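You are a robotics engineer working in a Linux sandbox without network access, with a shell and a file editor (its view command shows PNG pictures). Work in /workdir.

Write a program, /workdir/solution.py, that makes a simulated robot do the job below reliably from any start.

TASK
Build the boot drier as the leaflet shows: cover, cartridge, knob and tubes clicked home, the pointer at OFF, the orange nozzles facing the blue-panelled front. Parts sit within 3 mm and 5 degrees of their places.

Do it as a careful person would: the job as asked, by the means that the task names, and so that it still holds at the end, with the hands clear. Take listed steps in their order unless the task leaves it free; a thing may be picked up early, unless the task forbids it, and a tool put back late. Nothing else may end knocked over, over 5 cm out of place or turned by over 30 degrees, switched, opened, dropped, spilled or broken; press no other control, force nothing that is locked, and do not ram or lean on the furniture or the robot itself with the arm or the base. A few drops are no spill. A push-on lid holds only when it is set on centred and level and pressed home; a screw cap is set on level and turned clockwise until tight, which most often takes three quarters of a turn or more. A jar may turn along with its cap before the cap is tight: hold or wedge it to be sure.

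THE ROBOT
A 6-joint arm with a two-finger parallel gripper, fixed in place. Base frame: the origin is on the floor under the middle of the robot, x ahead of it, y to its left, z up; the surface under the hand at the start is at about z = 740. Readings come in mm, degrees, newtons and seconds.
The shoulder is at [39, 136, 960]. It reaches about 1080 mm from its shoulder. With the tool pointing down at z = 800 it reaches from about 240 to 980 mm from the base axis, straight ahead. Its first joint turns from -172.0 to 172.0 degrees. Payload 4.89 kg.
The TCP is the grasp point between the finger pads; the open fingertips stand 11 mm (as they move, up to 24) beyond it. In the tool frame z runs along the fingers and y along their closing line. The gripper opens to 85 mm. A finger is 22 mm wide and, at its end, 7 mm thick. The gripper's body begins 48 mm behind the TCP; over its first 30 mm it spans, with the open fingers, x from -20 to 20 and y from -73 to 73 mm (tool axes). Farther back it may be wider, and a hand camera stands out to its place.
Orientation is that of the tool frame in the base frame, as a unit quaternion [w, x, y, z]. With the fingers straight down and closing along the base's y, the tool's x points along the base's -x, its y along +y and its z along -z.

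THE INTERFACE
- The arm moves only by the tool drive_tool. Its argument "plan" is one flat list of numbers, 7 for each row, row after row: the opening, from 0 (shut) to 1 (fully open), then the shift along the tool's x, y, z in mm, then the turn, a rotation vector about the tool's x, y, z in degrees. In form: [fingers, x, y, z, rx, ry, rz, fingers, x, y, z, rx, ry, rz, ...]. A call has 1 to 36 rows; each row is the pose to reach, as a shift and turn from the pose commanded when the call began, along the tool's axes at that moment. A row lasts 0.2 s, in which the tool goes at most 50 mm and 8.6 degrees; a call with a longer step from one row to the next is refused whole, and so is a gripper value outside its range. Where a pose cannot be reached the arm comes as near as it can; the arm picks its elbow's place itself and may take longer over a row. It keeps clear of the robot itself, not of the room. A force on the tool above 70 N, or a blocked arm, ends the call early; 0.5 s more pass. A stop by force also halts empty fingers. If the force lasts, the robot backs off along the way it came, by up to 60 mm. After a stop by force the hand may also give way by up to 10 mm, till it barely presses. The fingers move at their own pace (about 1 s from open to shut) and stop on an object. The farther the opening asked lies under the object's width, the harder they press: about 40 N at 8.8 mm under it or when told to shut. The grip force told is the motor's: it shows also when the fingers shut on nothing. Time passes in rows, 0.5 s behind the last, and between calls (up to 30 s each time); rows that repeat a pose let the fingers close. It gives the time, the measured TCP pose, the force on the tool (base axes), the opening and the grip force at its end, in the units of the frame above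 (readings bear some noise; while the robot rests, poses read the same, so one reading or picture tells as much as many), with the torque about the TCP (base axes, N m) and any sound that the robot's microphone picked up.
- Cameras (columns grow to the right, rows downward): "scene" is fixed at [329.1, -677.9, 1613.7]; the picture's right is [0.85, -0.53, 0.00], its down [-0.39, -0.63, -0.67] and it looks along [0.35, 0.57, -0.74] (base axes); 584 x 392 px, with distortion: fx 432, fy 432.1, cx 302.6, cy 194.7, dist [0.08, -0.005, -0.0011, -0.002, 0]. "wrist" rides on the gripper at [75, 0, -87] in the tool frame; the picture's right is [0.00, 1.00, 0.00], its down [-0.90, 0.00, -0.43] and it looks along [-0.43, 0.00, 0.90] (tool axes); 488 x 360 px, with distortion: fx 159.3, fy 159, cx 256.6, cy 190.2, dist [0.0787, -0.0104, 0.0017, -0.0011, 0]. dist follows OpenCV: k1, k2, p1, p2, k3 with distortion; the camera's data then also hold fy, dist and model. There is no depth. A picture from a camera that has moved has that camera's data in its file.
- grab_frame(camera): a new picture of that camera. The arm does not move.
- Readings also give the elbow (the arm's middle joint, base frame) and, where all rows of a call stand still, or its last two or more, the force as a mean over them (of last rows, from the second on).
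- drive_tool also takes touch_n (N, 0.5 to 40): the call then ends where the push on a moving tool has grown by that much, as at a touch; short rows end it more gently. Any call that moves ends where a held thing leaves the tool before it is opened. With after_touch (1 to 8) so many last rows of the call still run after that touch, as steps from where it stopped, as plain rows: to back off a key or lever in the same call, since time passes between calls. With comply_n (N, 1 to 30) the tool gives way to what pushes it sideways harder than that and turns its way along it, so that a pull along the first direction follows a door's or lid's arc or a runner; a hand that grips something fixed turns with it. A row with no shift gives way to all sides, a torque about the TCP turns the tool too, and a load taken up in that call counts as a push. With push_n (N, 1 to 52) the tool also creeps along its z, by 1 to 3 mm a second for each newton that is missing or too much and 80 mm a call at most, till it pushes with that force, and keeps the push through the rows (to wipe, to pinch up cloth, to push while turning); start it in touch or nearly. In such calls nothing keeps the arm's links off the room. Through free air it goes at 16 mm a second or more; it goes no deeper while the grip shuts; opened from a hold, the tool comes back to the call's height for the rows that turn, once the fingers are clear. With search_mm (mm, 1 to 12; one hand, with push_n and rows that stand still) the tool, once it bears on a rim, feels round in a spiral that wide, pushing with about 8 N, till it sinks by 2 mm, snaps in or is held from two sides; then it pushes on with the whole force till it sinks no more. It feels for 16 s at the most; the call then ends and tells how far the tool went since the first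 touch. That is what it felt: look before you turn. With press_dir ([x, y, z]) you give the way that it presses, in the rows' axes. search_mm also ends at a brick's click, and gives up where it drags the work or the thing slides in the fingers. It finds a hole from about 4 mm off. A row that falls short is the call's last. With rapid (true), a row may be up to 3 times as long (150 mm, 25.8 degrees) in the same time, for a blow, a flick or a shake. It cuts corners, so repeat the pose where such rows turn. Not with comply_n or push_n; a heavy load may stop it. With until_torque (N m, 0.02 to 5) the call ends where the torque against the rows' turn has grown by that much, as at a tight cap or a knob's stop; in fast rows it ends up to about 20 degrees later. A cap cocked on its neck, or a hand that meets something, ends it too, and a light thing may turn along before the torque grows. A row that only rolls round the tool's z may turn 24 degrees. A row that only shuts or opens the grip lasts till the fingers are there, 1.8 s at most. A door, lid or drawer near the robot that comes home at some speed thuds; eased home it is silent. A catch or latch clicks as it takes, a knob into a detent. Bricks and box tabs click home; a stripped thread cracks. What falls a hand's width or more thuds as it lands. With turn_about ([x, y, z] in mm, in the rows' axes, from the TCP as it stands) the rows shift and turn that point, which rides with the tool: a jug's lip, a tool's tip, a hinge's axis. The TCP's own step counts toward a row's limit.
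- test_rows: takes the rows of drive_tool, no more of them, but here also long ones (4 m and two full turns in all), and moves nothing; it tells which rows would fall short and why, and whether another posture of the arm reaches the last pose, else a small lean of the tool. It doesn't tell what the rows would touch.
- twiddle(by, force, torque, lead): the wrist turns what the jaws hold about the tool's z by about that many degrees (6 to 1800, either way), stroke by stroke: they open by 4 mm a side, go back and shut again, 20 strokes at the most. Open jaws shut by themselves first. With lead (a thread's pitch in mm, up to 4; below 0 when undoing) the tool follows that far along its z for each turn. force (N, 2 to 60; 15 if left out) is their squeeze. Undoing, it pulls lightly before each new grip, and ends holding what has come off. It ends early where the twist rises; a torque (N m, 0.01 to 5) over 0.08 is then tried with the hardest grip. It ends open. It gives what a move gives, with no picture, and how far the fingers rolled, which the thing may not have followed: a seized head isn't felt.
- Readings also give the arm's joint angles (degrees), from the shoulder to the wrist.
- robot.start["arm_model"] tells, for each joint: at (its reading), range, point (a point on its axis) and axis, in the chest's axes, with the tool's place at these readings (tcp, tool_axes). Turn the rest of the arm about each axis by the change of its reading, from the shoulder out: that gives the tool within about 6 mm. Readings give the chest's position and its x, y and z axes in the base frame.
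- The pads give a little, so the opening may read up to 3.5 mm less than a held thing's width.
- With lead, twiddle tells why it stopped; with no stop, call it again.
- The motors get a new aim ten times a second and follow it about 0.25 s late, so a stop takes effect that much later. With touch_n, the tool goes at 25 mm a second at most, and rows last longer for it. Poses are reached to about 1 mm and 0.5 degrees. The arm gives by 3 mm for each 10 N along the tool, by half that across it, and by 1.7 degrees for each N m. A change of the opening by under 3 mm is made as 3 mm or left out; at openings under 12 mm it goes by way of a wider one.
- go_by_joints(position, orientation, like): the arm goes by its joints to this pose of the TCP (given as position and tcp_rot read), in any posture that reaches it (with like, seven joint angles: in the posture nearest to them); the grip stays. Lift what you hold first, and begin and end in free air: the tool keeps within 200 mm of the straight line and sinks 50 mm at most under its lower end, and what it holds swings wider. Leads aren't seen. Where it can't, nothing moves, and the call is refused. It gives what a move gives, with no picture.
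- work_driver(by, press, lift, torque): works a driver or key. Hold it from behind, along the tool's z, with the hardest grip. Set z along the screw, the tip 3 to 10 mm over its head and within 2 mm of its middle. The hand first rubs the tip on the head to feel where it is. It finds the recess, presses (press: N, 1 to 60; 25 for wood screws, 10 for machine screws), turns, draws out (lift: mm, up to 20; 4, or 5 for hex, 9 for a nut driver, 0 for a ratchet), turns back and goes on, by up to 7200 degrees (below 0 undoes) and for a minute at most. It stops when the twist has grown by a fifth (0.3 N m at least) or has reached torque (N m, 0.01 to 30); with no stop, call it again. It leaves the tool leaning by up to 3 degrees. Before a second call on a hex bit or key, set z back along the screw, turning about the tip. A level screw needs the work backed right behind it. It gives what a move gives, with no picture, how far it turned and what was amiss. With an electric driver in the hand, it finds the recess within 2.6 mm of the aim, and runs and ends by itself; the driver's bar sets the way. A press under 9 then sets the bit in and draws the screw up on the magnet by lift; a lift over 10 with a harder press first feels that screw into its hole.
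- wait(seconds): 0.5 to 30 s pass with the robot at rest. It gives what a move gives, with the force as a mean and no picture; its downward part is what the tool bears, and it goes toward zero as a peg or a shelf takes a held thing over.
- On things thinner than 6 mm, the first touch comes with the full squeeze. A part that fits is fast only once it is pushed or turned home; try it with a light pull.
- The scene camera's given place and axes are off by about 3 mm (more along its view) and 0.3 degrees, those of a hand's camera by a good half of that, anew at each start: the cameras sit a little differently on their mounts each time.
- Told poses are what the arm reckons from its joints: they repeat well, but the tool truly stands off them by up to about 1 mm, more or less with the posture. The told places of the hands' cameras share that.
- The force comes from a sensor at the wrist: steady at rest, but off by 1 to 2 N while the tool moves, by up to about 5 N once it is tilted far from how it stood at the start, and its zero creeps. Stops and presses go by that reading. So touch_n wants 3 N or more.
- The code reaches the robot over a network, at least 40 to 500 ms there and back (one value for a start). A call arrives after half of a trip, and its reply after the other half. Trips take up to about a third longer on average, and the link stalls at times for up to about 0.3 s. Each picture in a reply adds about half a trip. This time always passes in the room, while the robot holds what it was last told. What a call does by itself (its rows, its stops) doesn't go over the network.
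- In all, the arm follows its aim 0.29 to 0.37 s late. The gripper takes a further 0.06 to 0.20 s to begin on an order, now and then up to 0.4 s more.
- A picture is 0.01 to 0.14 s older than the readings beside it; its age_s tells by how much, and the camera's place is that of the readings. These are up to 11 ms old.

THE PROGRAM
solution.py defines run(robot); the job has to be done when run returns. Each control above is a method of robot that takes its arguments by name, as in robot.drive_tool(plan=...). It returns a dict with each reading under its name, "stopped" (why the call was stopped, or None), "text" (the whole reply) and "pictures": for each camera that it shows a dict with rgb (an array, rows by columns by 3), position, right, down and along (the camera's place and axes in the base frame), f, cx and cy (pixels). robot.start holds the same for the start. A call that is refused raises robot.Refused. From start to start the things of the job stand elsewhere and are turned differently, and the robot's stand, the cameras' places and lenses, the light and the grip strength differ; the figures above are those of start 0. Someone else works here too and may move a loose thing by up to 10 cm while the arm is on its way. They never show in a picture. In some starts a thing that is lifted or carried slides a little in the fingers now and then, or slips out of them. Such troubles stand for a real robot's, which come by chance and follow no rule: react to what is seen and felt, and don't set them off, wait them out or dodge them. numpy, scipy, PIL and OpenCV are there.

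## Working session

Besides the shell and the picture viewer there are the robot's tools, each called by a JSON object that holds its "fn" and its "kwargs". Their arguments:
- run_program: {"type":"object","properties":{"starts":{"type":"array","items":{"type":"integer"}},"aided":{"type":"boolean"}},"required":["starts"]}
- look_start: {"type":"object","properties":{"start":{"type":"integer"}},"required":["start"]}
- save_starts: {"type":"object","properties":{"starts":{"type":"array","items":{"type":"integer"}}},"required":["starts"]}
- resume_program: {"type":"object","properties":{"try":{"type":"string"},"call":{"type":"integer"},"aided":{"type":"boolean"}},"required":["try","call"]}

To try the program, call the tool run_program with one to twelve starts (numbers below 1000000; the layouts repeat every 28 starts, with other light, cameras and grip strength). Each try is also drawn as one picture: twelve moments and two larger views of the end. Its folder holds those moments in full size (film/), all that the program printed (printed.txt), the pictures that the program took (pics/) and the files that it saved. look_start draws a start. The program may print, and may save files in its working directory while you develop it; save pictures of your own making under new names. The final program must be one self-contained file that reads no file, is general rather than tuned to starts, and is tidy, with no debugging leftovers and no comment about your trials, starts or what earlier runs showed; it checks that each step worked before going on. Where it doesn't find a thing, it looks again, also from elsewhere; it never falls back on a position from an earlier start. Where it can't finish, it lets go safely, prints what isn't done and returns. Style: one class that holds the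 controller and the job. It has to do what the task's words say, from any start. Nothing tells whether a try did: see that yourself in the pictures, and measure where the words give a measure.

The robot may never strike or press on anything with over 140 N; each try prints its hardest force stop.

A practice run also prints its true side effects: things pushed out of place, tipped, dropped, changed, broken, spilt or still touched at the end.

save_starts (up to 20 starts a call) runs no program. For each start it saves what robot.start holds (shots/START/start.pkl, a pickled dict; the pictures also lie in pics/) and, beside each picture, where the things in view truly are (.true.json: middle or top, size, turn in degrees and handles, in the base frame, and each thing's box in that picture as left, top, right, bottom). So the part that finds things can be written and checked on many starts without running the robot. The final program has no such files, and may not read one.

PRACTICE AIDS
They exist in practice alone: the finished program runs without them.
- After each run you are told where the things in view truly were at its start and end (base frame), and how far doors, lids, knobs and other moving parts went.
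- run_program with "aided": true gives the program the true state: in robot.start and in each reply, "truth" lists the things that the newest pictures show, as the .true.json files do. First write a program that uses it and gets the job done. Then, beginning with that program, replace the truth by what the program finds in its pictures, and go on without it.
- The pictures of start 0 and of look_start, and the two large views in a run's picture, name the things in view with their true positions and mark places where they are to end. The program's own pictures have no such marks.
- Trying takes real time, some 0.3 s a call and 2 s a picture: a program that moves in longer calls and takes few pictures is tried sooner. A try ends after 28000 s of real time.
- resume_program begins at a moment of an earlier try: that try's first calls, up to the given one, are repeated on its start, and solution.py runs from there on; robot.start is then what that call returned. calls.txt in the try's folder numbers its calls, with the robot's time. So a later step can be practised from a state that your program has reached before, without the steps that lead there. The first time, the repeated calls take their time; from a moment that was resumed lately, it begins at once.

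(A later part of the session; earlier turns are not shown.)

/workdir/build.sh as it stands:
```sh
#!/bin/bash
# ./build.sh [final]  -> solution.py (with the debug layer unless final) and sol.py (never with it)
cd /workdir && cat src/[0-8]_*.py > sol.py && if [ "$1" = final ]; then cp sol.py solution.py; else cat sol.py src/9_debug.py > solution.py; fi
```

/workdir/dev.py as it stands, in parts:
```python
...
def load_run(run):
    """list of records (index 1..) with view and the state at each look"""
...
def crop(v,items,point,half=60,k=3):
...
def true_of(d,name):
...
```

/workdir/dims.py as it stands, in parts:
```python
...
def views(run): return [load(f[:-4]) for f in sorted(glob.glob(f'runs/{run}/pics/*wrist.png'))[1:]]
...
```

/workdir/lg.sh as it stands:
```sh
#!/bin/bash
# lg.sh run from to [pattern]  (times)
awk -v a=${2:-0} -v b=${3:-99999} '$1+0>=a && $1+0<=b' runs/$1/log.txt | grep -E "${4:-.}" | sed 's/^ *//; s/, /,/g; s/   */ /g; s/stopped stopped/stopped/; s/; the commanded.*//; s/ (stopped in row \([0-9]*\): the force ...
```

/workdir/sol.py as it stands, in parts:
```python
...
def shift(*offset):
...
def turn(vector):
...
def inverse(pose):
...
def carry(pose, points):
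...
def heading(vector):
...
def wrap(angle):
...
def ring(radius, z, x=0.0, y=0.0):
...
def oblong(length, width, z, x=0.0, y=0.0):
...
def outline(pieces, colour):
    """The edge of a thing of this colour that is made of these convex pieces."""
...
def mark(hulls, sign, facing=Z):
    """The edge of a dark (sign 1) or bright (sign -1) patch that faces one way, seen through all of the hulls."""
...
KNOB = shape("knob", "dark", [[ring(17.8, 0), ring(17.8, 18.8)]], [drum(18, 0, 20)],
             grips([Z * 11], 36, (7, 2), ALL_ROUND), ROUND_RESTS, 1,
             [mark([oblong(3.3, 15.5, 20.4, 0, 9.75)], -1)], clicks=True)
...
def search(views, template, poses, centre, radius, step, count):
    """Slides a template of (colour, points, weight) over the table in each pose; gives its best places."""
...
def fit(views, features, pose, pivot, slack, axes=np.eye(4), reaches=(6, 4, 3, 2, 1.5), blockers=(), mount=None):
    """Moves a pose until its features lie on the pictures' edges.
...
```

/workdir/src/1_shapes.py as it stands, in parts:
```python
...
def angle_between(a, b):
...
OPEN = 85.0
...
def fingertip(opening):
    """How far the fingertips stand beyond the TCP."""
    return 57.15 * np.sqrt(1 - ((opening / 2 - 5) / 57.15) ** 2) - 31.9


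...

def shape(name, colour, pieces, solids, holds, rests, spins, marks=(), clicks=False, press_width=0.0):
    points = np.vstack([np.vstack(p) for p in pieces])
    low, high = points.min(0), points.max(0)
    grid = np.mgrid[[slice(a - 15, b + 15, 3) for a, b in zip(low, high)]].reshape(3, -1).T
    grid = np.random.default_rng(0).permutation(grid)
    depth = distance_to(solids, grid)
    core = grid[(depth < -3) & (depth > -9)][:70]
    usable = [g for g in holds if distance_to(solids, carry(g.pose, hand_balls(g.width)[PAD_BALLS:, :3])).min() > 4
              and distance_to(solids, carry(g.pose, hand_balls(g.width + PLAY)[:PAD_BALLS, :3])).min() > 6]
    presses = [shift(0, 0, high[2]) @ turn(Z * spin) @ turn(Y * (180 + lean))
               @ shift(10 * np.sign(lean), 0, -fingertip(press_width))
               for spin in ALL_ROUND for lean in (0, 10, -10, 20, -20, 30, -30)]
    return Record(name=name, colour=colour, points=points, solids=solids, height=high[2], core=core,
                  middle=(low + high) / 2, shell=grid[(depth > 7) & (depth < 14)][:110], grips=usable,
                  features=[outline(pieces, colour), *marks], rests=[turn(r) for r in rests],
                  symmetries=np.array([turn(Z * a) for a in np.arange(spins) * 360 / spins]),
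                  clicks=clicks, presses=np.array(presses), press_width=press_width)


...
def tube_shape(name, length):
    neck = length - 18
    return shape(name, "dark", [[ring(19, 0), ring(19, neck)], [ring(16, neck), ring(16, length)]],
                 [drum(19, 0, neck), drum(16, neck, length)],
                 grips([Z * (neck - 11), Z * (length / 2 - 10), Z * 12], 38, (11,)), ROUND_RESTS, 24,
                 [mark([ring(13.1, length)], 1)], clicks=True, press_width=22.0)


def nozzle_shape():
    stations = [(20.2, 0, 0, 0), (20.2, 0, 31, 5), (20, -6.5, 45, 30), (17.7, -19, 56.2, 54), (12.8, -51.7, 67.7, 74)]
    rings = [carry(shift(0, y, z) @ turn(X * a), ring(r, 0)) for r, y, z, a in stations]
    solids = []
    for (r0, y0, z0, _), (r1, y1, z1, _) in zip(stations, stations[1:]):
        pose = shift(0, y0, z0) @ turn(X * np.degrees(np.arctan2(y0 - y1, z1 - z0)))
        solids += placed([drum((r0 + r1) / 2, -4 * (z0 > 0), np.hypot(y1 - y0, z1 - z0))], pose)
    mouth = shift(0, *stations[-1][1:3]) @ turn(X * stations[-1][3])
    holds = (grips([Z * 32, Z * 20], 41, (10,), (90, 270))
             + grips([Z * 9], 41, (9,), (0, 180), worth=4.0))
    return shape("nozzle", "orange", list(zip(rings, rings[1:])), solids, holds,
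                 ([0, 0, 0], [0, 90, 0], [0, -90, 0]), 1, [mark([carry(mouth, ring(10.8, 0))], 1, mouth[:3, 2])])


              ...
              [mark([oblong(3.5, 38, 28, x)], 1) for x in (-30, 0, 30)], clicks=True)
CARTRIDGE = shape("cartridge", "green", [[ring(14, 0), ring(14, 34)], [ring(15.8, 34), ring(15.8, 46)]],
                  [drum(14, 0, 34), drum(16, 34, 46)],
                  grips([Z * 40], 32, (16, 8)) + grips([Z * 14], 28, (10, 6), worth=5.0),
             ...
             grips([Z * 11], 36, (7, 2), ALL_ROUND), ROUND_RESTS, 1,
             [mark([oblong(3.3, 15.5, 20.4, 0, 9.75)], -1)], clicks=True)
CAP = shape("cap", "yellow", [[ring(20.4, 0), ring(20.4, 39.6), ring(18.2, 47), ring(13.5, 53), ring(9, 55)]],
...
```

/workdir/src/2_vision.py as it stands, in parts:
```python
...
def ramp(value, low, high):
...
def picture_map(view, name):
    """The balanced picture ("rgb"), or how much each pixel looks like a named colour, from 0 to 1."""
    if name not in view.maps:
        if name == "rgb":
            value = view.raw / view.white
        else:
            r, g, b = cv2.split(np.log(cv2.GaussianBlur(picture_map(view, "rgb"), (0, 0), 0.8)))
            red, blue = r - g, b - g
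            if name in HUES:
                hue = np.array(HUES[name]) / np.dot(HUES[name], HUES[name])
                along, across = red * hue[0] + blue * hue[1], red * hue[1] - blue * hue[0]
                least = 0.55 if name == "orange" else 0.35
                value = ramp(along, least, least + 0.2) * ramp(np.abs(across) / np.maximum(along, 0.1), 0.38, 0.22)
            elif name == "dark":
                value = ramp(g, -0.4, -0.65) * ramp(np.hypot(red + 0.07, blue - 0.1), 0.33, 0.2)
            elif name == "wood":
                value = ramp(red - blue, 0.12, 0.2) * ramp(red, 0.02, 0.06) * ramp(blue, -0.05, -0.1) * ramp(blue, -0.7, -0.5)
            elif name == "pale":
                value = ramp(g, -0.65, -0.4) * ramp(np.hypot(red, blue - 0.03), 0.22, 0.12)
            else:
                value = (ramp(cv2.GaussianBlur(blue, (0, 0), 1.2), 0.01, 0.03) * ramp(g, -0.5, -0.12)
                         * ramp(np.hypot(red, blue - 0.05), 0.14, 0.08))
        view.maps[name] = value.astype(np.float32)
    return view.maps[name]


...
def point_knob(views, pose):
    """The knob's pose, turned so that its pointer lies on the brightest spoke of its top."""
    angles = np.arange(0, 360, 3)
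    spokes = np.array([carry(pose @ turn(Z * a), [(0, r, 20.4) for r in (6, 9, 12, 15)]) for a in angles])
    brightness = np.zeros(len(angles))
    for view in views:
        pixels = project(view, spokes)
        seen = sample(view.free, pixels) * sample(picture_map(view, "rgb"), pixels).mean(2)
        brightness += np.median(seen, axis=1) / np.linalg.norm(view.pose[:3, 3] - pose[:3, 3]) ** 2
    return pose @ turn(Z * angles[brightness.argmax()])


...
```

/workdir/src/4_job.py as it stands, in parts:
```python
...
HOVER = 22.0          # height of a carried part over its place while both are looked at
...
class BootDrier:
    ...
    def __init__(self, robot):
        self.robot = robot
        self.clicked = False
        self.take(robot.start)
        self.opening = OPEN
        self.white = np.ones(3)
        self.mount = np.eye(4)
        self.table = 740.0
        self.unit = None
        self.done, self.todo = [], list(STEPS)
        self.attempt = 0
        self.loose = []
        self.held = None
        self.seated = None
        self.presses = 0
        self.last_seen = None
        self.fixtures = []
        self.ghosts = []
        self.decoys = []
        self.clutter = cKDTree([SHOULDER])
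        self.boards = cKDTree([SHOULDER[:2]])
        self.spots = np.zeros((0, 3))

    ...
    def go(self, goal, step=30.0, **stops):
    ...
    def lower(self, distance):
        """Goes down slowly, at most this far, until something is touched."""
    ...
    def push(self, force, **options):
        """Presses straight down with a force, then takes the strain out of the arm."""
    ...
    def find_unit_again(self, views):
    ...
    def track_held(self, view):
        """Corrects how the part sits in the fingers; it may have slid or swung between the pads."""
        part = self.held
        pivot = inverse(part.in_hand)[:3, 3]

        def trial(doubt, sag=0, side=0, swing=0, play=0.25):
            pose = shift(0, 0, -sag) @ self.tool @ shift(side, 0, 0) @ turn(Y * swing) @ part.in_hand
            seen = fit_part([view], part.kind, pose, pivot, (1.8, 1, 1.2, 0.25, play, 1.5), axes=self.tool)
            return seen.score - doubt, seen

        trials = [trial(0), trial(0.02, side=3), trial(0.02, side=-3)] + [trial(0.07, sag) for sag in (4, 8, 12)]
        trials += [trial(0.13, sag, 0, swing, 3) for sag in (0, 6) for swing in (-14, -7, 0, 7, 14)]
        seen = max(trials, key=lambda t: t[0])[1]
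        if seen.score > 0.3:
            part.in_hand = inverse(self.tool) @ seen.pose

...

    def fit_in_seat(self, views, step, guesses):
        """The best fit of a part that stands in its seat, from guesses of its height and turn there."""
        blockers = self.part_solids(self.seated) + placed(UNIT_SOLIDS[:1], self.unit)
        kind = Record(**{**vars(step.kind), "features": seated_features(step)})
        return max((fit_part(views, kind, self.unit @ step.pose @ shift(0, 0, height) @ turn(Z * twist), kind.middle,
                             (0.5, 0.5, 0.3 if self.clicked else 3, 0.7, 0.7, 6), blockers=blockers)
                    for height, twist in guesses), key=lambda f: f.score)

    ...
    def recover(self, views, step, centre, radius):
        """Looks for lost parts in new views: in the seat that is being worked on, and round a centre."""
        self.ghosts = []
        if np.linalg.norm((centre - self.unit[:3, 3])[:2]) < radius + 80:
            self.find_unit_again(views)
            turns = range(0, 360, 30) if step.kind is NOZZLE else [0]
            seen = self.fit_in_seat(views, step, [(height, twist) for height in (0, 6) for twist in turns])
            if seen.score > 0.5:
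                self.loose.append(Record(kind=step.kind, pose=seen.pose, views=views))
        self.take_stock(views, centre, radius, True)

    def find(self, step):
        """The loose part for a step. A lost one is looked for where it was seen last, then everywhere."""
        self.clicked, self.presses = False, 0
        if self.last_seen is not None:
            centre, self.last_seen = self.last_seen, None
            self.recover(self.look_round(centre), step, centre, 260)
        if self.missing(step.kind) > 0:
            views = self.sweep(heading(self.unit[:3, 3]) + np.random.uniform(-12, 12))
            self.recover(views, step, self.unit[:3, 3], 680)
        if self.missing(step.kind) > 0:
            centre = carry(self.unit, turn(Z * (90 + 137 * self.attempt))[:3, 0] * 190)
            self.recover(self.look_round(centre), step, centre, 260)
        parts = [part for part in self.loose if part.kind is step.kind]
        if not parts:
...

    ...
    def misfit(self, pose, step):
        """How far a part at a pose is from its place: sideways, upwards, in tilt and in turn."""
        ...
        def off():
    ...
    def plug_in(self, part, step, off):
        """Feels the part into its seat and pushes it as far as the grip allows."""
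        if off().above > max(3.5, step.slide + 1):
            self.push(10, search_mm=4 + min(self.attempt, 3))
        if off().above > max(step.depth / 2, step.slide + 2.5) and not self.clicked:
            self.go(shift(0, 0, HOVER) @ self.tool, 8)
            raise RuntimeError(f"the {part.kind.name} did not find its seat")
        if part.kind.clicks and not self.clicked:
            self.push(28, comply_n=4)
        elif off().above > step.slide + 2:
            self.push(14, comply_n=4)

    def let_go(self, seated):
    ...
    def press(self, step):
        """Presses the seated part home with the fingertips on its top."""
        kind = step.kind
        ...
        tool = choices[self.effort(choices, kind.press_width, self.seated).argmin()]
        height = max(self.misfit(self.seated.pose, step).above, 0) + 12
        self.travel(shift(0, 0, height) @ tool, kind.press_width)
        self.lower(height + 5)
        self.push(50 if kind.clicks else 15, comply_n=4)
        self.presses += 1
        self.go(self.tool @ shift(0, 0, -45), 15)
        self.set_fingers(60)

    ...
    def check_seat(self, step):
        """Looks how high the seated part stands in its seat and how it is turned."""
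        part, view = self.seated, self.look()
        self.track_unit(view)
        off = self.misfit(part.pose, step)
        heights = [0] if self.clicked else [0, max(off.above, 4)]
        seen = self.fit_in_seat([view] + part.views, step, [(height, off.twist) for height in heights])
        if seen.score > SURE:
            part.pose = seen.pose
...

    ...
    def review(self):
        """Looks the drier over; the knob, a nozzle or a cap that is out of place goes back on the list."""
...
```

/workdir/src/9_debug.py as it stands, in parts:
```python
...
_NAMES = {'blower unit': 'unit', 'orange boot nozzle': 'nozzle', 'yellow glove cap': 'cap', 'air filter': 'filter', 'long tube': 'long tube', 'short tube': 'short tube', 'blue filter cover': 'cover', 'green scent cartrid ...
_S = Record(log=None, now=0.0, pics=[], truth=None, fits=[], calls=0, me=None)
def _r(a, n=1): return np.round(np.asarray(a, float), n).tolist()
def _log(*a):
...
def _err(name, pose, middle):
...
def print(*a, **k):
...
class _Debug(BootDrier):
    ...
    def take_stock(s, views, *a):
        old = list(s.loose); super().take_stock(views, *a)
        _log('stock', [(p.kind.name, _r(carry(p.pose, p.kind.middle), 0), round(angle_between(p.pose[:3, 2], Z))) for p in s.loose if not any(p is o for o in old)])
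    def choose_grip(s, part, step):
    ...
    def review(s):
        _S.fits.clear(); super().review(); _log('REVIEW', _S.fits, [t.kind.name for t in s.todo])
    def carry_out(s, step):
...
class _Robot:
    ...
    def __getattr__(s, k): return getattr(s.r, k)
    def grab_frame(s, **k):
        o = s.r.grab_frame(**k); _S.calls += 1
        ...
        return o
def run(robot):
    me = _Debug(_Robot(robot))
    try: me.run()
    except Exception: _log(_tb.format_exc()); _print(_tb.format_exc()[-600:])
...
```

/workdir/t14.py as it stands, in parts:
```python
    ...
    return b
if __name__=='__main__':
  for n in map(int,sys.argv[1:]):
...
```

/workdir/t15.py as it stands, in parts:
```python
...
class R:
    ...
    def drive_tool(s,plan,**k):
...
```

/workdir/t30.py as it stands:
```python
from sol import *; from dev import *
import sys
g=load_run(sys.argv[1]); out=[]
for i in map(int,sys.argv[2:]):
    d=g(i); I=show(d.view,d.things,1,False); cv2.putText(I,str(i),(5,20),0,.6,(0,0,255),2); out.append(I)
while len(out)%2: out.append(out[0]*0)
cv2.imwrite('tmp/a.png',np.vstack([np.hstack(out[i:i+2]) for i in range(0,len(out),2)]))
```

```bash
cd /workdir && cat > t32.py <<'EOF'
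# tune outline dimensions on the close pictures of earlier runs
from sol import *; from dev import *
import re,sys,glob
name=sys.argv[1]
C=[]
for run in sorted(glob.glob('runs/015_*')):
    run=run[5:]; g=load_run(run); fresh=False
    for l in open(f'runs/{run}/log.txt'):
        if ' plan ' in l: fresh=True
        m=re.search(r'held p(\d+)',l)
        if m and fresh:
            fresh=False; d=g(int(m.group(1)))
            if name in d.held.kind.name: C.append(d)
print(len(C))
def feats(p,k):
    if name=='cartridge':
        rb,rh,ct,cb,zh=p
        return [outline([[ring(rb-cb,0),ring(rb,cb),ring(rb,zh)],[ring(rh,zh),ring(rh,46-ct),ring(rh-ct,46)]],'green')]
    if name=='tube':
        rb,rh,ct,cb,ri=p; L=k.height
        return [outline([[ring(rb,0),ring(rb,L-18-cb),ring(rb-cb,L-18)],[ring(rh,L-18),ring(rh,L-ct),ring(rh-ct,L)]],'dark'),mark([ring(ri,L)],1)]
def ev(p,sag=0):
    S=[]
    for d in C:
        k=d.held.kind
        f=fit([d.view],feats(p,k),shift(0,0,-sag)@d.tool@d.held.in_hand,inverse(d.held.in_hand)[:3,3],(1.8,1,.6,.25,.25,1.5),axes=d.tool,reaches=(4,2,1.5))
        S.append(f.score)
    return np.array(S)
p=np.array({'cartridge':[14,15.8,.01,.01,34],'tube':[19,16,.01,.01,13.1]}[name]); best=ev(p).mean(); print(ev(p).round(2))
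for it,st in enumerate((.4,.4,.2,.2)):
    for i in range(len(p)):
        for s in (1,-1):
            q=p.copy(); q[i]+=s*st*(2 if i in(2,3) else 1)
            if q[i]<0: continue
            e=ev(q).mean()
            if e>best: best,p=e,q; break
    print(p.round(2),round(best,3))
print(ev(p).round(2)); print(ev(p,4).round(2))
EOF
python3 t32.py cartridge & python3 t32.py tube > tmp/o2; wait; cat tmp/o2
```

```text
14
[0.77 0.84 0.78 0.7  0.61 0.68 0.87 0.68 0.9  0.83 0.9  0.71 0.74 0.8 ]
[14.   15.4   0.81  0.81 34.4 ] 0.803
[1.40e+01 1.58e+01 1.61e+00 1.00e-02 3.40e+01] 0.824
[1.40e+01 1.60e+01 2.01e+00 1.00e-02 3.42e+01] 0.834
[1.40e+01 1.62e+01 2.41e+00 1.00e-02 3.44e+01] 0.836
[0.9  0.86 0.82 0.76 0.63 0.85 0.87 0.95 0.86 0.97 0.9  0.75 0.78 0.8 ]
[0.84 0.88 0.3  0.73 0.57 0.87 0.88 0.25 0.87 0.9  0.48 0.47 0.78 0.45]
24
[0.39 0.66 0.71 0.71 0.59 0.54 0.85 0.58 0.66 0.6  0.64 0.68 0.55 0.76
 0.69 0.68 0.67 0.66 0.71 0.7  0.63 0.69 0.74 0.69]
[1.94e+01 1.56e+01 8.10e-01 1.00e-02 1.31e+01] 0.702
[1.90e+01 1.56e+01 8.10e-01 1.00e-02 1.31e+01] 0.714
[1.90e+01 1.56e+01 1.21e+00 1.00e-02 1.31e+01] 0.72
[18.8  15.6   1.21  0.41 13.1 ] 0.721
[0.36 0.72 0.8  0.73 0.69 0.65 0.81 0.66 0.74 0.75 0.82 0.75 0.58 0.81
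 0.73 0.73 0.75 0.7  0.74 0.77 0.74 0.72 0.76 0.8 ]
[0.36 0.63 0.4  0.36 0.63 0.57 0.72 0.63 0.64 0.67 0.4  0.42 0.34 0.54
 0.42 0.44 0.48 0.49 0.4  0.39 0.59 0.42 0.43 0.69]
```

```bash
cd /workdir && python3 - <<'EOF'
import re
s=open('src/1_shapes.py').read()
s=s.replace('''    return shape(name, "dark", [[ring(19, 0), ring(19, neck)], [ring(16, neck), ring(16, length)]],
''','''    pieces = [[ring(18.9, 0), ring(18.9, neck)], [ring(15.7, neck), ring(15.7, length - 1.2), ring(14.5, length)]]
    return shape(name, "dark", pieces,
''')
s=s.replace('''CARTRIDGE = shape("cartridge", "green", [[ring(14, 0), ring(14, 34)], [ring(15.8, 34), ring(15.8, 46)]],
''','''CARTRIDGE = shape("cartridge", "green", [[ring(14, 0), ring(14, 34)], [ring(16, 34), ring(16, 44), ring(14, 46)]],
''')
open('src/1_shapes.py','w').write(s)
s=open('src/2_vision.py').read()
s=s.replace('''                value = ramp(g, -0.4, -0.65) * ramp(np.hypot(red + 0.07, blue - 0.1), 0.33, 0.2)''','''                bluish = 0.2 * ramp(blue - red, 0.14, 0.26)
                value = ramp(g - bluish, -0.42, -0.67) * ramp(np.hypot(red + 0.07, blue - 0.1), 0.33, 0.2)''')
open('src/2_vision.py','w').write(s)
EOF
./build.sh; for r in 1 3 5 9 18 22; do echo == $r; awk '/STEP 3 /{f=1} /STEP 4 /{f=0} f' runs/015_start$r/log.txt | grep -E "inspect|held p|seat p|push" | sed 's/^ *[0-9.]* c[0-9]* *//; s/, /,/g; s/   */ /g; s/moved.*err/err/; s/change.*err/err/; s/aside.*twist/twist/; s/\[[^]]*\]//; s/tilt.*//' | tr '\n' '|'; echo; done
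```

```text
== 1
inspect p25 knob  err [0.6,-1.3,-0.5] yaw 1.1 |held p26  w 36.0 err [-0.2,-1.5,-0.2] yaw 4.0 |push 28  twist 0.0 lean 0 [1.6,-2.9,6.6] w 36.0|seat p27  twist -1.8 err [0.2,-2.1,-0.0] yaw 1.8 |push 50  z 849.7 [2.9,-6.1,9.9] w 0.0|seat p28  twist -1.7 CLICKED err [-0.4,-0.9,-0.7] yaw 2.0 |
== 3
inspect p35 knob  err [1.5,0.9,-1.6] yaw -1.6 |held p36  w 36.0 err [1.6,1.4,-1.2] yaw -1.9 |push 10  twist 0.0 lean 0 [-0.2,0.1,0.8] w 36.0|push 28  twist 0.0 lean 1 [3.9,-3.0,3.3] w 36.0|seat p37  twist 0.7 CLICKED err [1.7,0.6,-1.7] yaw -1.6 |
== 5
inspect p24 knob  err [-0.3,0.6,-0.0] yaw 2.8 |held p25  w 35.5 err [1.3,0.8,0.1] yaw 2.9 |push 28  twist -0.2 lean 0 [3.5,-1.1,1.9] w 35.5|seat p26  twist -2.1 CLICKED err [0.5,1.3,0.2] yaw 1.4 |
== 9
inspect p24 knob  err [0.2,-0.9,-0.2] yaw 1.2 |held p25  w 36.0 err [-0.1,0.3,-0.6] yaw 4.0 |push 28  twist 0.2 lean 0 [3.4,-4.7,2.5] w 36.0|seat p26  twist -1.6 CLICKED err [-0.1,-0.3,-0.3] yaw 1.8 |
== 18
inspect p29 knob  err [2.1,-0.5,0.1] yaw -4.5 |inspect p33 knob  err [2.6,-1.0,0.2] yaw -3.9 |inspect p37 knob  err [2.0,-0.0,0.2] yaw -1.8 |held p38  w 35.2 err [1.6,-0.5,0.4] yaw -2.0 |push 10  twist 0.0 lean 0 [-0.2,-0.3,0.7] w 35.2|push 28  twist 0.0 lean 0 [1.7,-2.4,2.6] w 35.2|seat p39  twist 1.0 err [1.2,-0.2,-0.5] yaw -2.0 |push 50  z 850.4 [2.5,-2.6,4.5] w 0.0|seat p40  twist 1.9 CLICKED err [1.2,0.0,0.3] yaw -1.0 |
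== 22
inspect p24 knob  err [0.5,0.3,-0.2] yaw 1.1 |held p25  w 35.5 err [0.3,1.5,-1.0] yaw 1.0 |push 28  twist 0.1 lean 0 [3.5,2.2,4.1] w 35.5|seat p26  twist 0.3 CLICKED err [0.7,0.8,-0.9] yaw 1.6 |
```

```bash
cd /workdir && cat > t33.py <<'EOF'
from sol import *; from dev import *
import re,sys,glob
def knob_cases(pat='runs/01[45]_*'):
  C=[]
  for run in sorted(glob.glob(pat)):
    run=run[5:]; g=load_run(run); on=False
    for l in open(f'runs/{run}/log.txt'):
        if ' STEP ' in l: on=' knob ' in l
        m=re.search(r'(held|inspect|seat) p(\d+)',l)
        if m and on:
            d=g(int(m.group(2))); d.what=m.group(1); d.name=run+' '+m.group(2)
            T=true_of(d,'knob')
            if not T or T[0]['tilt']>2: continue
            d.true=shift(T[0]['centre'])@turn(Z*T[0]['yaw'])@shift(0,0,-10); C.append(d)
  return C
if __name__=='__main__':
  C=knob_cases('runs/015_*'); out=[]
  for d in C[:12]:
    f=fit([d.view],KNOB.features[:1],d.true,KNOB.middle,(2,2,.5,.01,.01,.01))
    I=crop(d.view,[(KNOB.features,f.pose)],carry(f.pose,Z*18),50 if d.what=='held' else 25,3 if d.what=='held' else 6); cv2.putText(I,d.name[4:]+d.what,(3,15),0,.5,(0,0,255),1); out.append(I)
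  cv2.imwrite('tmp/a.png',np.vstack([np.hstack(out[i:i+4]) for i in range(0,12,4)]))
EOF
python3 t33.py
```

```text
(no output)
```

View /workdir/tmp/a.png

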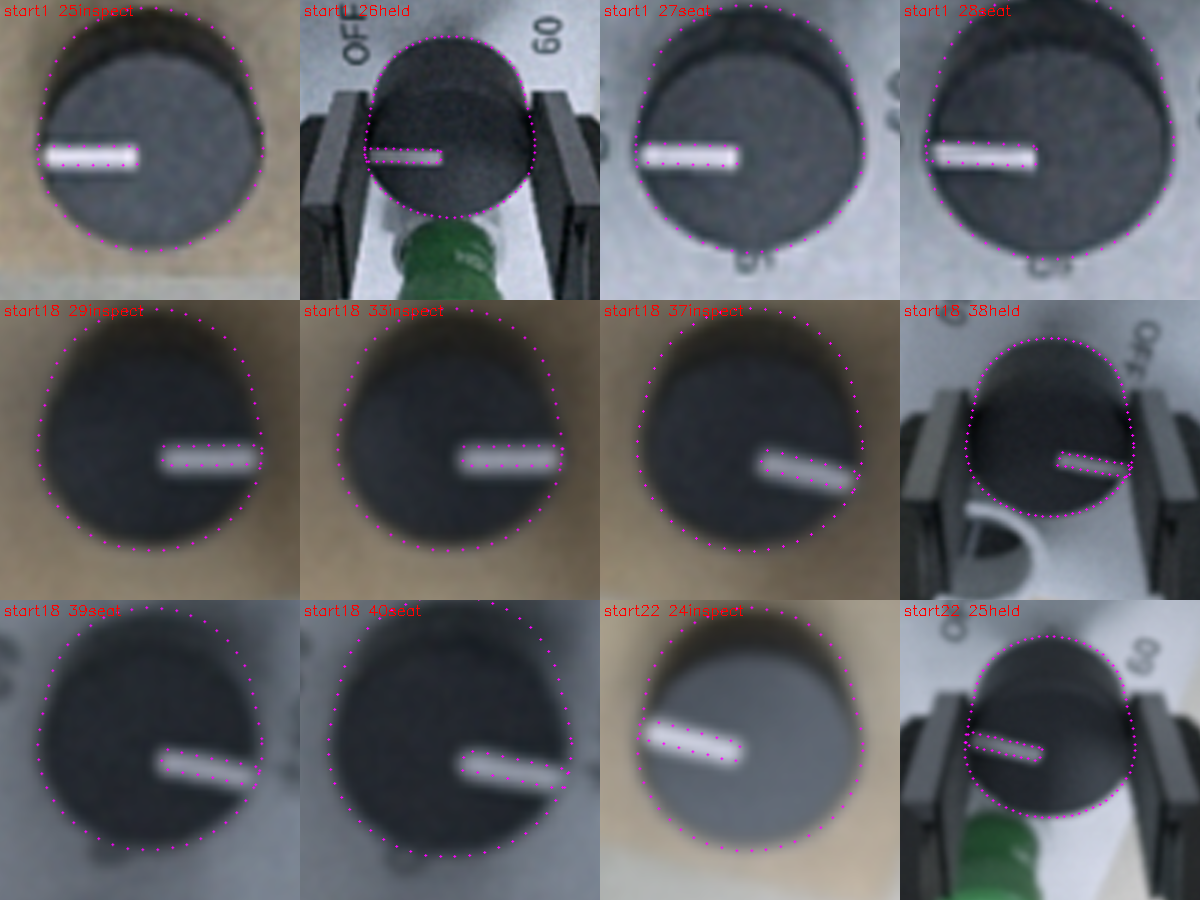

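```bash
cd /workdir && cat > t34.py <<'EOF'
from t33 import *
C=knob_cases()
def run(zo,zp,ro,own):
    F=[outline([[ring(ro,0),ring(ro,zo)]],'dark'),mark([oblong(3.3,15.5,zp,0,9.75)],-1)]
    E=[]
    for d in C:
        f=fit([d.view],F,d.true@turn(Z*2),KNOB.middle,(2,2,.8,.1,.1,8),reaches=(4,3,2,1.5))
        if own: f=fit([d.view],F[1:],f.pose,(0,10,20),(2,2,.01,.01,.01,8),reaches=(2,1.5,1.5))
        E.append(wrap(heading(f.pose[:,0])-heading(d.true[:,0])))
    E=np.array(E); W=np.array([d.what for d in C])
    print(zo,zp,ro,own,{w:(np.sqrt((E[W==w]**2).mean()).round(2),np.abs(E[W==w]).max().round(1)) for w in ('inspect','held','seat')})
    return E
print(len(C))
for zp in (20.4,21,21.5,22): run(18.8,zp,17.8,0)
E=run(18.8,21,17.8,1); print([(d.name[4:],d.what[0],round(e,1)) for d,e in zip(C,E) if abs(e)>1])
EOF
python3 t34.py | sed 's/np.float64//g'
```

```text
22
18.8 20.4 17.8 0 {'inspect': ((2.05), (3.2)), 'held': ((2.11), (3.5)), 'seat': ((1.59), (2.1))}
18.8 21 17.8 0 {'inspect': ((1.24), (2.4)), 'held': ((0.74), (1.0)), 'seat': ((0.57), (0.9))}
18.8 21.5 17.8 0 {'inspect': ((0.72), (1.1)), 'held': ((2.65), (3.2)), 'seat': ((0.69), (1.4))}
18.8 22 17.8 0 {'inspect': ((1.38), (2.0)), 'held': ((4.71), (5.5)), 'seat': ((1.6), (2.4))}
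18.8 21 17.8 1 {'inspect': ((0.42), (0.6)), 'held': ((1.06), (2.3)), 'seat': ((0.6), (1.1))}
[('start18 40', 's', (1.1)), ('start9 25', 'h', (2.3))]
```

```bash
cd /workdir && W=170 ./lg.sh 015_start22 690 810; W=170 ./lg.sh 015_start18 700 800 'held|seat|lower|push'
```

```text
693.7 c282 lower aside 0.5 above 23.7 tilt 0.3 twist 0.0 lean 10 -> aside 0.7 above 0.8 tilt 0.3 twist 0.0 lean 10 [-0.9,1.1,-0.1]
697.4 c285 unit p52 [0.62] moved [-0.8,0.0,0.0] 0.09 err [0.1,-0.5,0.1] yaw 0.3 tilt 0.0/0
697.4 c285 seat p52 [0.74,0.74] aside 0.2 above 0.8 tilt 0.2 twist 0.0 err [-0.4,-0.1,0.4] yaw 18.4 tilt 0.2/0
697.4 c285 STEP 11 cap 0
697.4 c285 plan cap tcp [-2.1,-3.6,40.4] w41 lean 20 effort 42 joints [38.0,54.0,73.0,-19.0,7.0,-160.0] direct 3.6s
719.4 c290 inspect p53 cap [0.89,0.85,0.48,0.83,0.34,0.25,0.9] moved [0.9,1.2,0.0] err [1.5,0.9,0.9] yaw -124.2 tilt 0.0/0
743.8 c298 held p54 [0.75,0.75,0.7,0.81] w 41.0 change [-0.7,0.9,-1.0] [-0.1,0.0,-1.5] err [0.8,0.3,1.2] yaw -123.4 tilt 0.8/0
765.5 c310 unit p54 [0.4] moved [7.7,2.8,0.3] 2.79 err [0.9,-0.7,0.4] yaw 0.1 tilt 0.0/0
765.5 c310 TROUBLE the blower unit was not where it had been
765.5 c310 STEP 11 cap 1
781.0 c314 held p58 [0.73,0.72,0.74,0.86] w 41.0 change [0.1,-0.2,-0.2] [-0.0,-4.6,-0.5] err [0.5,0.1,1.2] yaw -122.5 tilt 4.6/1
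781.0 c314 unit p58 [0.54] moved [-0.5,0.1,-0.5] 0.15 err [0.4,-0.6,-0.1] yaw 0.3 tilt 0.0/0
782.7 c316 held p59 [0.83,0.83,0.7,0.82] w 41.0 change [0.3,0.7,-0.0] [-0.1,-0.0,-0.9] err [1.1,-0.4,1.2] yaw -121.7 tilt 0.6/4
782.7 c316 unit p59 [0.53] moved [0.3,0.2,-0.0] -0.03 err [0.7,-0.4,-0.1] yaw 0.2 tilt 0.0/0
786.6 c318 lower aside 0.1 above 23.5 tilt 0.2 twist 0.0 lean 25 -> aside 0.3 above 20.6 tilt 0.2 twist 0.0 lean 25 [0.1,0.2,0.6]
790.7 c319 stopped in row 6: it sank and bears again,or is held from two sides
791.8 c320 push 10 ['search_mm'] aside 1.5 above 1.6 tilt 0.9 twist 0.0 lean 24 [-0.1,0.1,0.1] w 41.0
795.5 c323 unit p60 [0.61] moved [-0.2,-0.1,-0.0] 0.05 err [0.5,-0.5,-0.2] yaw 0.3 tilt 0.1/0
795.5 c323 seat p60 [0.95,0.96] aside 0.3 above 1.3 tilt 0.1 twist 0.0 err [0.2,0.5,0.7] yaw 147.7 tilt 0.1/0
807.8 c331 REVIEW [np.float64(0.63),np.float64(0.22),np.float64(0.07),np.float64(0.84),np.float64(0.55),np.float64(0.63),np.float64(0.75),np.float64(0.73)] []
720.3 c263 held p49 [0.58,0.57,0.56,0.6] w 40.8 change [-2.2,-1.0,0.1] [-0.0,0.1,-2.9] err [0.5,-1.1,0.7] yaw 0.0 tilt 0.2/0
722.9 c265 held p50 [0.6,0.6,0.56,0.61] w 40.8 change [-0.2,0.2,-0.1] [-0.0,0.1,-2.5] err [0.7,-0.3,0.8] yaw -0.5 tilt 0.4/1
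729.6 c267 lower aside 0.2 above 23.9 tilt 0.2 twist 0.2 lean 0 -> aside 0.4 above 0.7 tilt 0.4 twist 0.2 lean 0 [0.3,-0.2,0.6]
734.3 c270 seat p51 [0.55,0.57] aside 0.4 above 2.7 tilt 0.5 twist 0.3 err [0.6,-0.7,3.3] yaw -0.6 tilt 0.6/0
742.1 c273 lower z 1056.4 -> z 1036.6 [-0.3,-0.1,-0.2]
746.1 c275 push 15 ['comply_n'] z 1029.7 [0.6,0.1,3.4] w 0.0
750.9 c278 seat p52 [0.61,0.61] aside 0.5 above -0.1 tilt 0.4 twist 2.2 err [0.6,-0.6,0.7] yaw 0.3 tilt 0.5/0
785.2 c289 held p54 [0.55,0.55,0.53,0.57] w 40.8 change [0.6,-0.5,-0.5] [-0.0,-0.2,-1.1] err [0.0,-0.3,1.5] yaw 0.1 tilt 0.1/0
795.1 c293 lower aside 0.3 above 22.9 tilt 0.4 twist 0.1 lean 0 -> aside 0.2 above 1.3 tilt 0.4 twist 0.1 lean 0 [0.7,-0.7,1.3]
799.8 c296 seat p55 [0.66,0.66] aside 0.2 above 1.0 tilt 0.2 twist 0.4 err [0.6,-0.9,1.5] yaw 0.4 tilt 0.2/0
```

```bash
cd /workdir && cat > edit.py <<'EOF'
def sub(path, *pairs):
    s=open(path).read()
    for a,b in zip(pairs[::2],pairs[1::2]):
        assert s.count(a)==1,(s.count(a),a)
        s=s.replace(a,b)
    open(path,'w').write(s)
EOF
python3 - <<'EOF'
from edit import sub
sub('src/1_shapes.py',
'''    return 57.15 * np.sqrt(1 - ((opening / 2 - 5) / 57.15) ** 2) - 31.9''',
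'''    return min(57.15 * np.sqrt(1 - ((opening / 2 - 5) / 57.15) ** 2) - 31.9, 24.2)''',
'''marks=(), clicks=False, press_width=0.0):''','''marks=(), clicks=False, press_width=0.0, top=None):''',
'''presses = [shift(0, 0, high[2]) @''','''presses = [shift(0, 0, top or high[2]) @''',
'''[mark([carry(mouth, ring(10.8, 0))], 1, mouth[:3, 2])])''','''[mark([carry(mouth, ring(10.8, 0))], 1, mouth[:3, 2])],
                 top=70.0)''',
'''[mark([oblong(3.3, 15.5, 20.4, 0, 9.75)], -1)], clicks=True)''','''[mark([oblong(3.3, 15.5, 21.1, 0, 9.75)], -1)], clicks=True, top=20.0)''')
sub('src/2_vision.py','(0, r, 20.4)','(0, r, 21)')
sub('src/4_job.py',
'''trial(0.13, sag, 0, swing, 3)''','''trial(0.16, sag, 0, swing, 3)''',
'''        if off().above > max(3.5, step.slide + 1):
            self.push(10, search_mm=4 + min(self.attempt, 3))
        if off().above > max(step.depth / 2, step.slide + 2.5) and not self.clicked:
            self.go(shift(0, 0, HOVER) @ self.tool, 8)
            raise RuntimeError(f"the {part.kind.name} did not find its seat")
        if part.kind.clicks and not self.clicked:
            self.push(28, comply_n=4)
        elif off().above > step.slide + 2:
            self.push(14, comply_n=4)
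''','''        entered = max(step.depth - 3.5, step.slide + 2)
        for on_rim in (off().above > entered, True):
            if on_rim:
                self.push(10, search_mm=4 + min(self.attempt, 3))
            if not self.clicked and (part.kind.clicks or off().above > step.slide + 2):
                self.push(28 if part.kind.clicks else 14, comply_n=4)
            if self.clicked or off().above < max(step.depth / 2, step.slide + 2):
                return
        if off().above > entered:
            self.go(shift(0, 0, HOVER) @ self.tool, 8)
            raise RuntimeError(f"the {part.kind.name} did not find its seat")
''',
'''        """Presses the seated part home with the fingertips on its top."""''',
'''        """Presses the seated part home with the fingertips on its top, and feels how high it stands then."""''',
'''        height = max(self.misfit(self.seated.pose, step).above, 0) + 12
''','''        above = self.misfit(self.seated.pose, step).above
        height = max(above, 0) + 14
''',
'''        self.push(50 if kind.clicks else 15, comply_n=4)
        self.presses += 1
''','''        self.push(52 if kind.clicks else 15, comply_n=4)
        self.presses += 1
        self.seated.pose = shift(0, 0, max((self.tool - tool)[2, 3], 0) - above) @ self.seated.pose
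''',
'''    def fit_in_seat(self, views, step, guesses):''','''    def fit_in_seat(self, views, step, guesses, play=3.0):''',
'''(0.5, 0.5, 0.3 if self.clicked else 3, 0.7, 0.7, 6)''','''(0.5, 0.5, play, 0.7, 0.7, 6)''',
'''        """Looks how high the seated part stands in its seat and how it is turned."""''',
'''        """Looks whether the seated part stands in its seat, how it is turned and, unless that was felt, how high."""''',
'''        heights = [0] if self.clicked else [0, max(off.above, 4)]
        seen = self.fit_in_seat([view] + part.views, step, [(height, off.twist) for height in heights])
''','''        felt = self.clicked or self.presses or off.above < 2
        heights = [0] if self.clicked else [max(off.above, 0)] if felt else [0, max(off.above, 4)]
        seen = self.fit_in_seat([view] + part.views, step, [(h, off.twist) for h in heights], 0.1 if felt else 3.0)
''',
'''        self.find_unit_again(views)
        self.clicked = False
        for step in''','''        self.find_unit_again(views)
        for step in''',
'''        self.clicked = False
        self.lower(step.depth + 12)''','''        self.clicked, self.presses = False, 0
        self.lower(step.depth + 12)''',
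)
sub('src/9_debug.py',
'''    def grab_frame(s, **k):''','''    def drive_tool(s, plan, **k):
        me = _S.me
        if not me.held or me.seated: _S.fuse = None
        elif _S.fuse is None:
            _S.fuse = int(_S.rng.integers(5, 50)) if _S.drops < DROPS and _S.rng.random() < DROP_P.get(me.held.kind.name, DROP_P[None]) else -1
        if _S.fuse is not None and _S.fuse >= 0 and not k:
            P = np.array(plan).reshape(-1, 7)
            if _S.fuse < len(P):
                P = P[:_S.fuse + 3]; P[_S.fuse:, 0] = min(1, (me.held.width + 10) / OPEN); _S.fuse = -1; _S.drops += 1
                s.r.drive_tool(plan=P.ravel().tolist()); _S.calls += 1
                o = dict(s.r.drive_tool(plan=[0.] * 14)); o['stopped'] = 'the held thing left the tool'
                _log('INJECTED drop', me.held.kind.name, _r(o['position'], 0)); return o
            _S.fuse -= len(P)
        return s.r.drive_tool(plan=plan, **k)
    def grab_frame(s, **k):''',
'''    me = _Debug(_Robot(robot))
''','''    me = _S.me = _Debug(_Robot(robot)); _S.fuse = None; _S.drops = 0
    _S.rng = np.random.default_rng(int(robot.start['pictures']['scene']['rgb'].astype(np.int64).sum()))
''',
'''_S = Record(log''','''DROPS, DROP_P = 0, {None: 0.3}
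_S = Record(log''',
'''_S.fits.clear(); super().review(); _log('REVIEW', _S.fits,''','''_S.fits.clear(); super().review(); _log('REVIEW', _r(_S.fits, 2),''',
'''        _log('stock', [(p.kind.name, _r(carry(p.pose, p.kind.middle), 0), round(angle_between(p.pose[:3, 2], Z))) for p in s.loose if not any(p is o for o in old)])''',
'''        _log(f'stock p{len(_S.pics)}', [(p.kind.name, _r(carry(p.pose, p.kind.middle), 0), round(angle_between(p.pose[:3, 2], Z)), _err(p.kind.name, p.pose, p.kind.middle) if old else '') for p in s.loose if not any(p is o for o in old)])''')
EOF
./build.sh; python3 -c "import solution"
```

```text
(no output)
```

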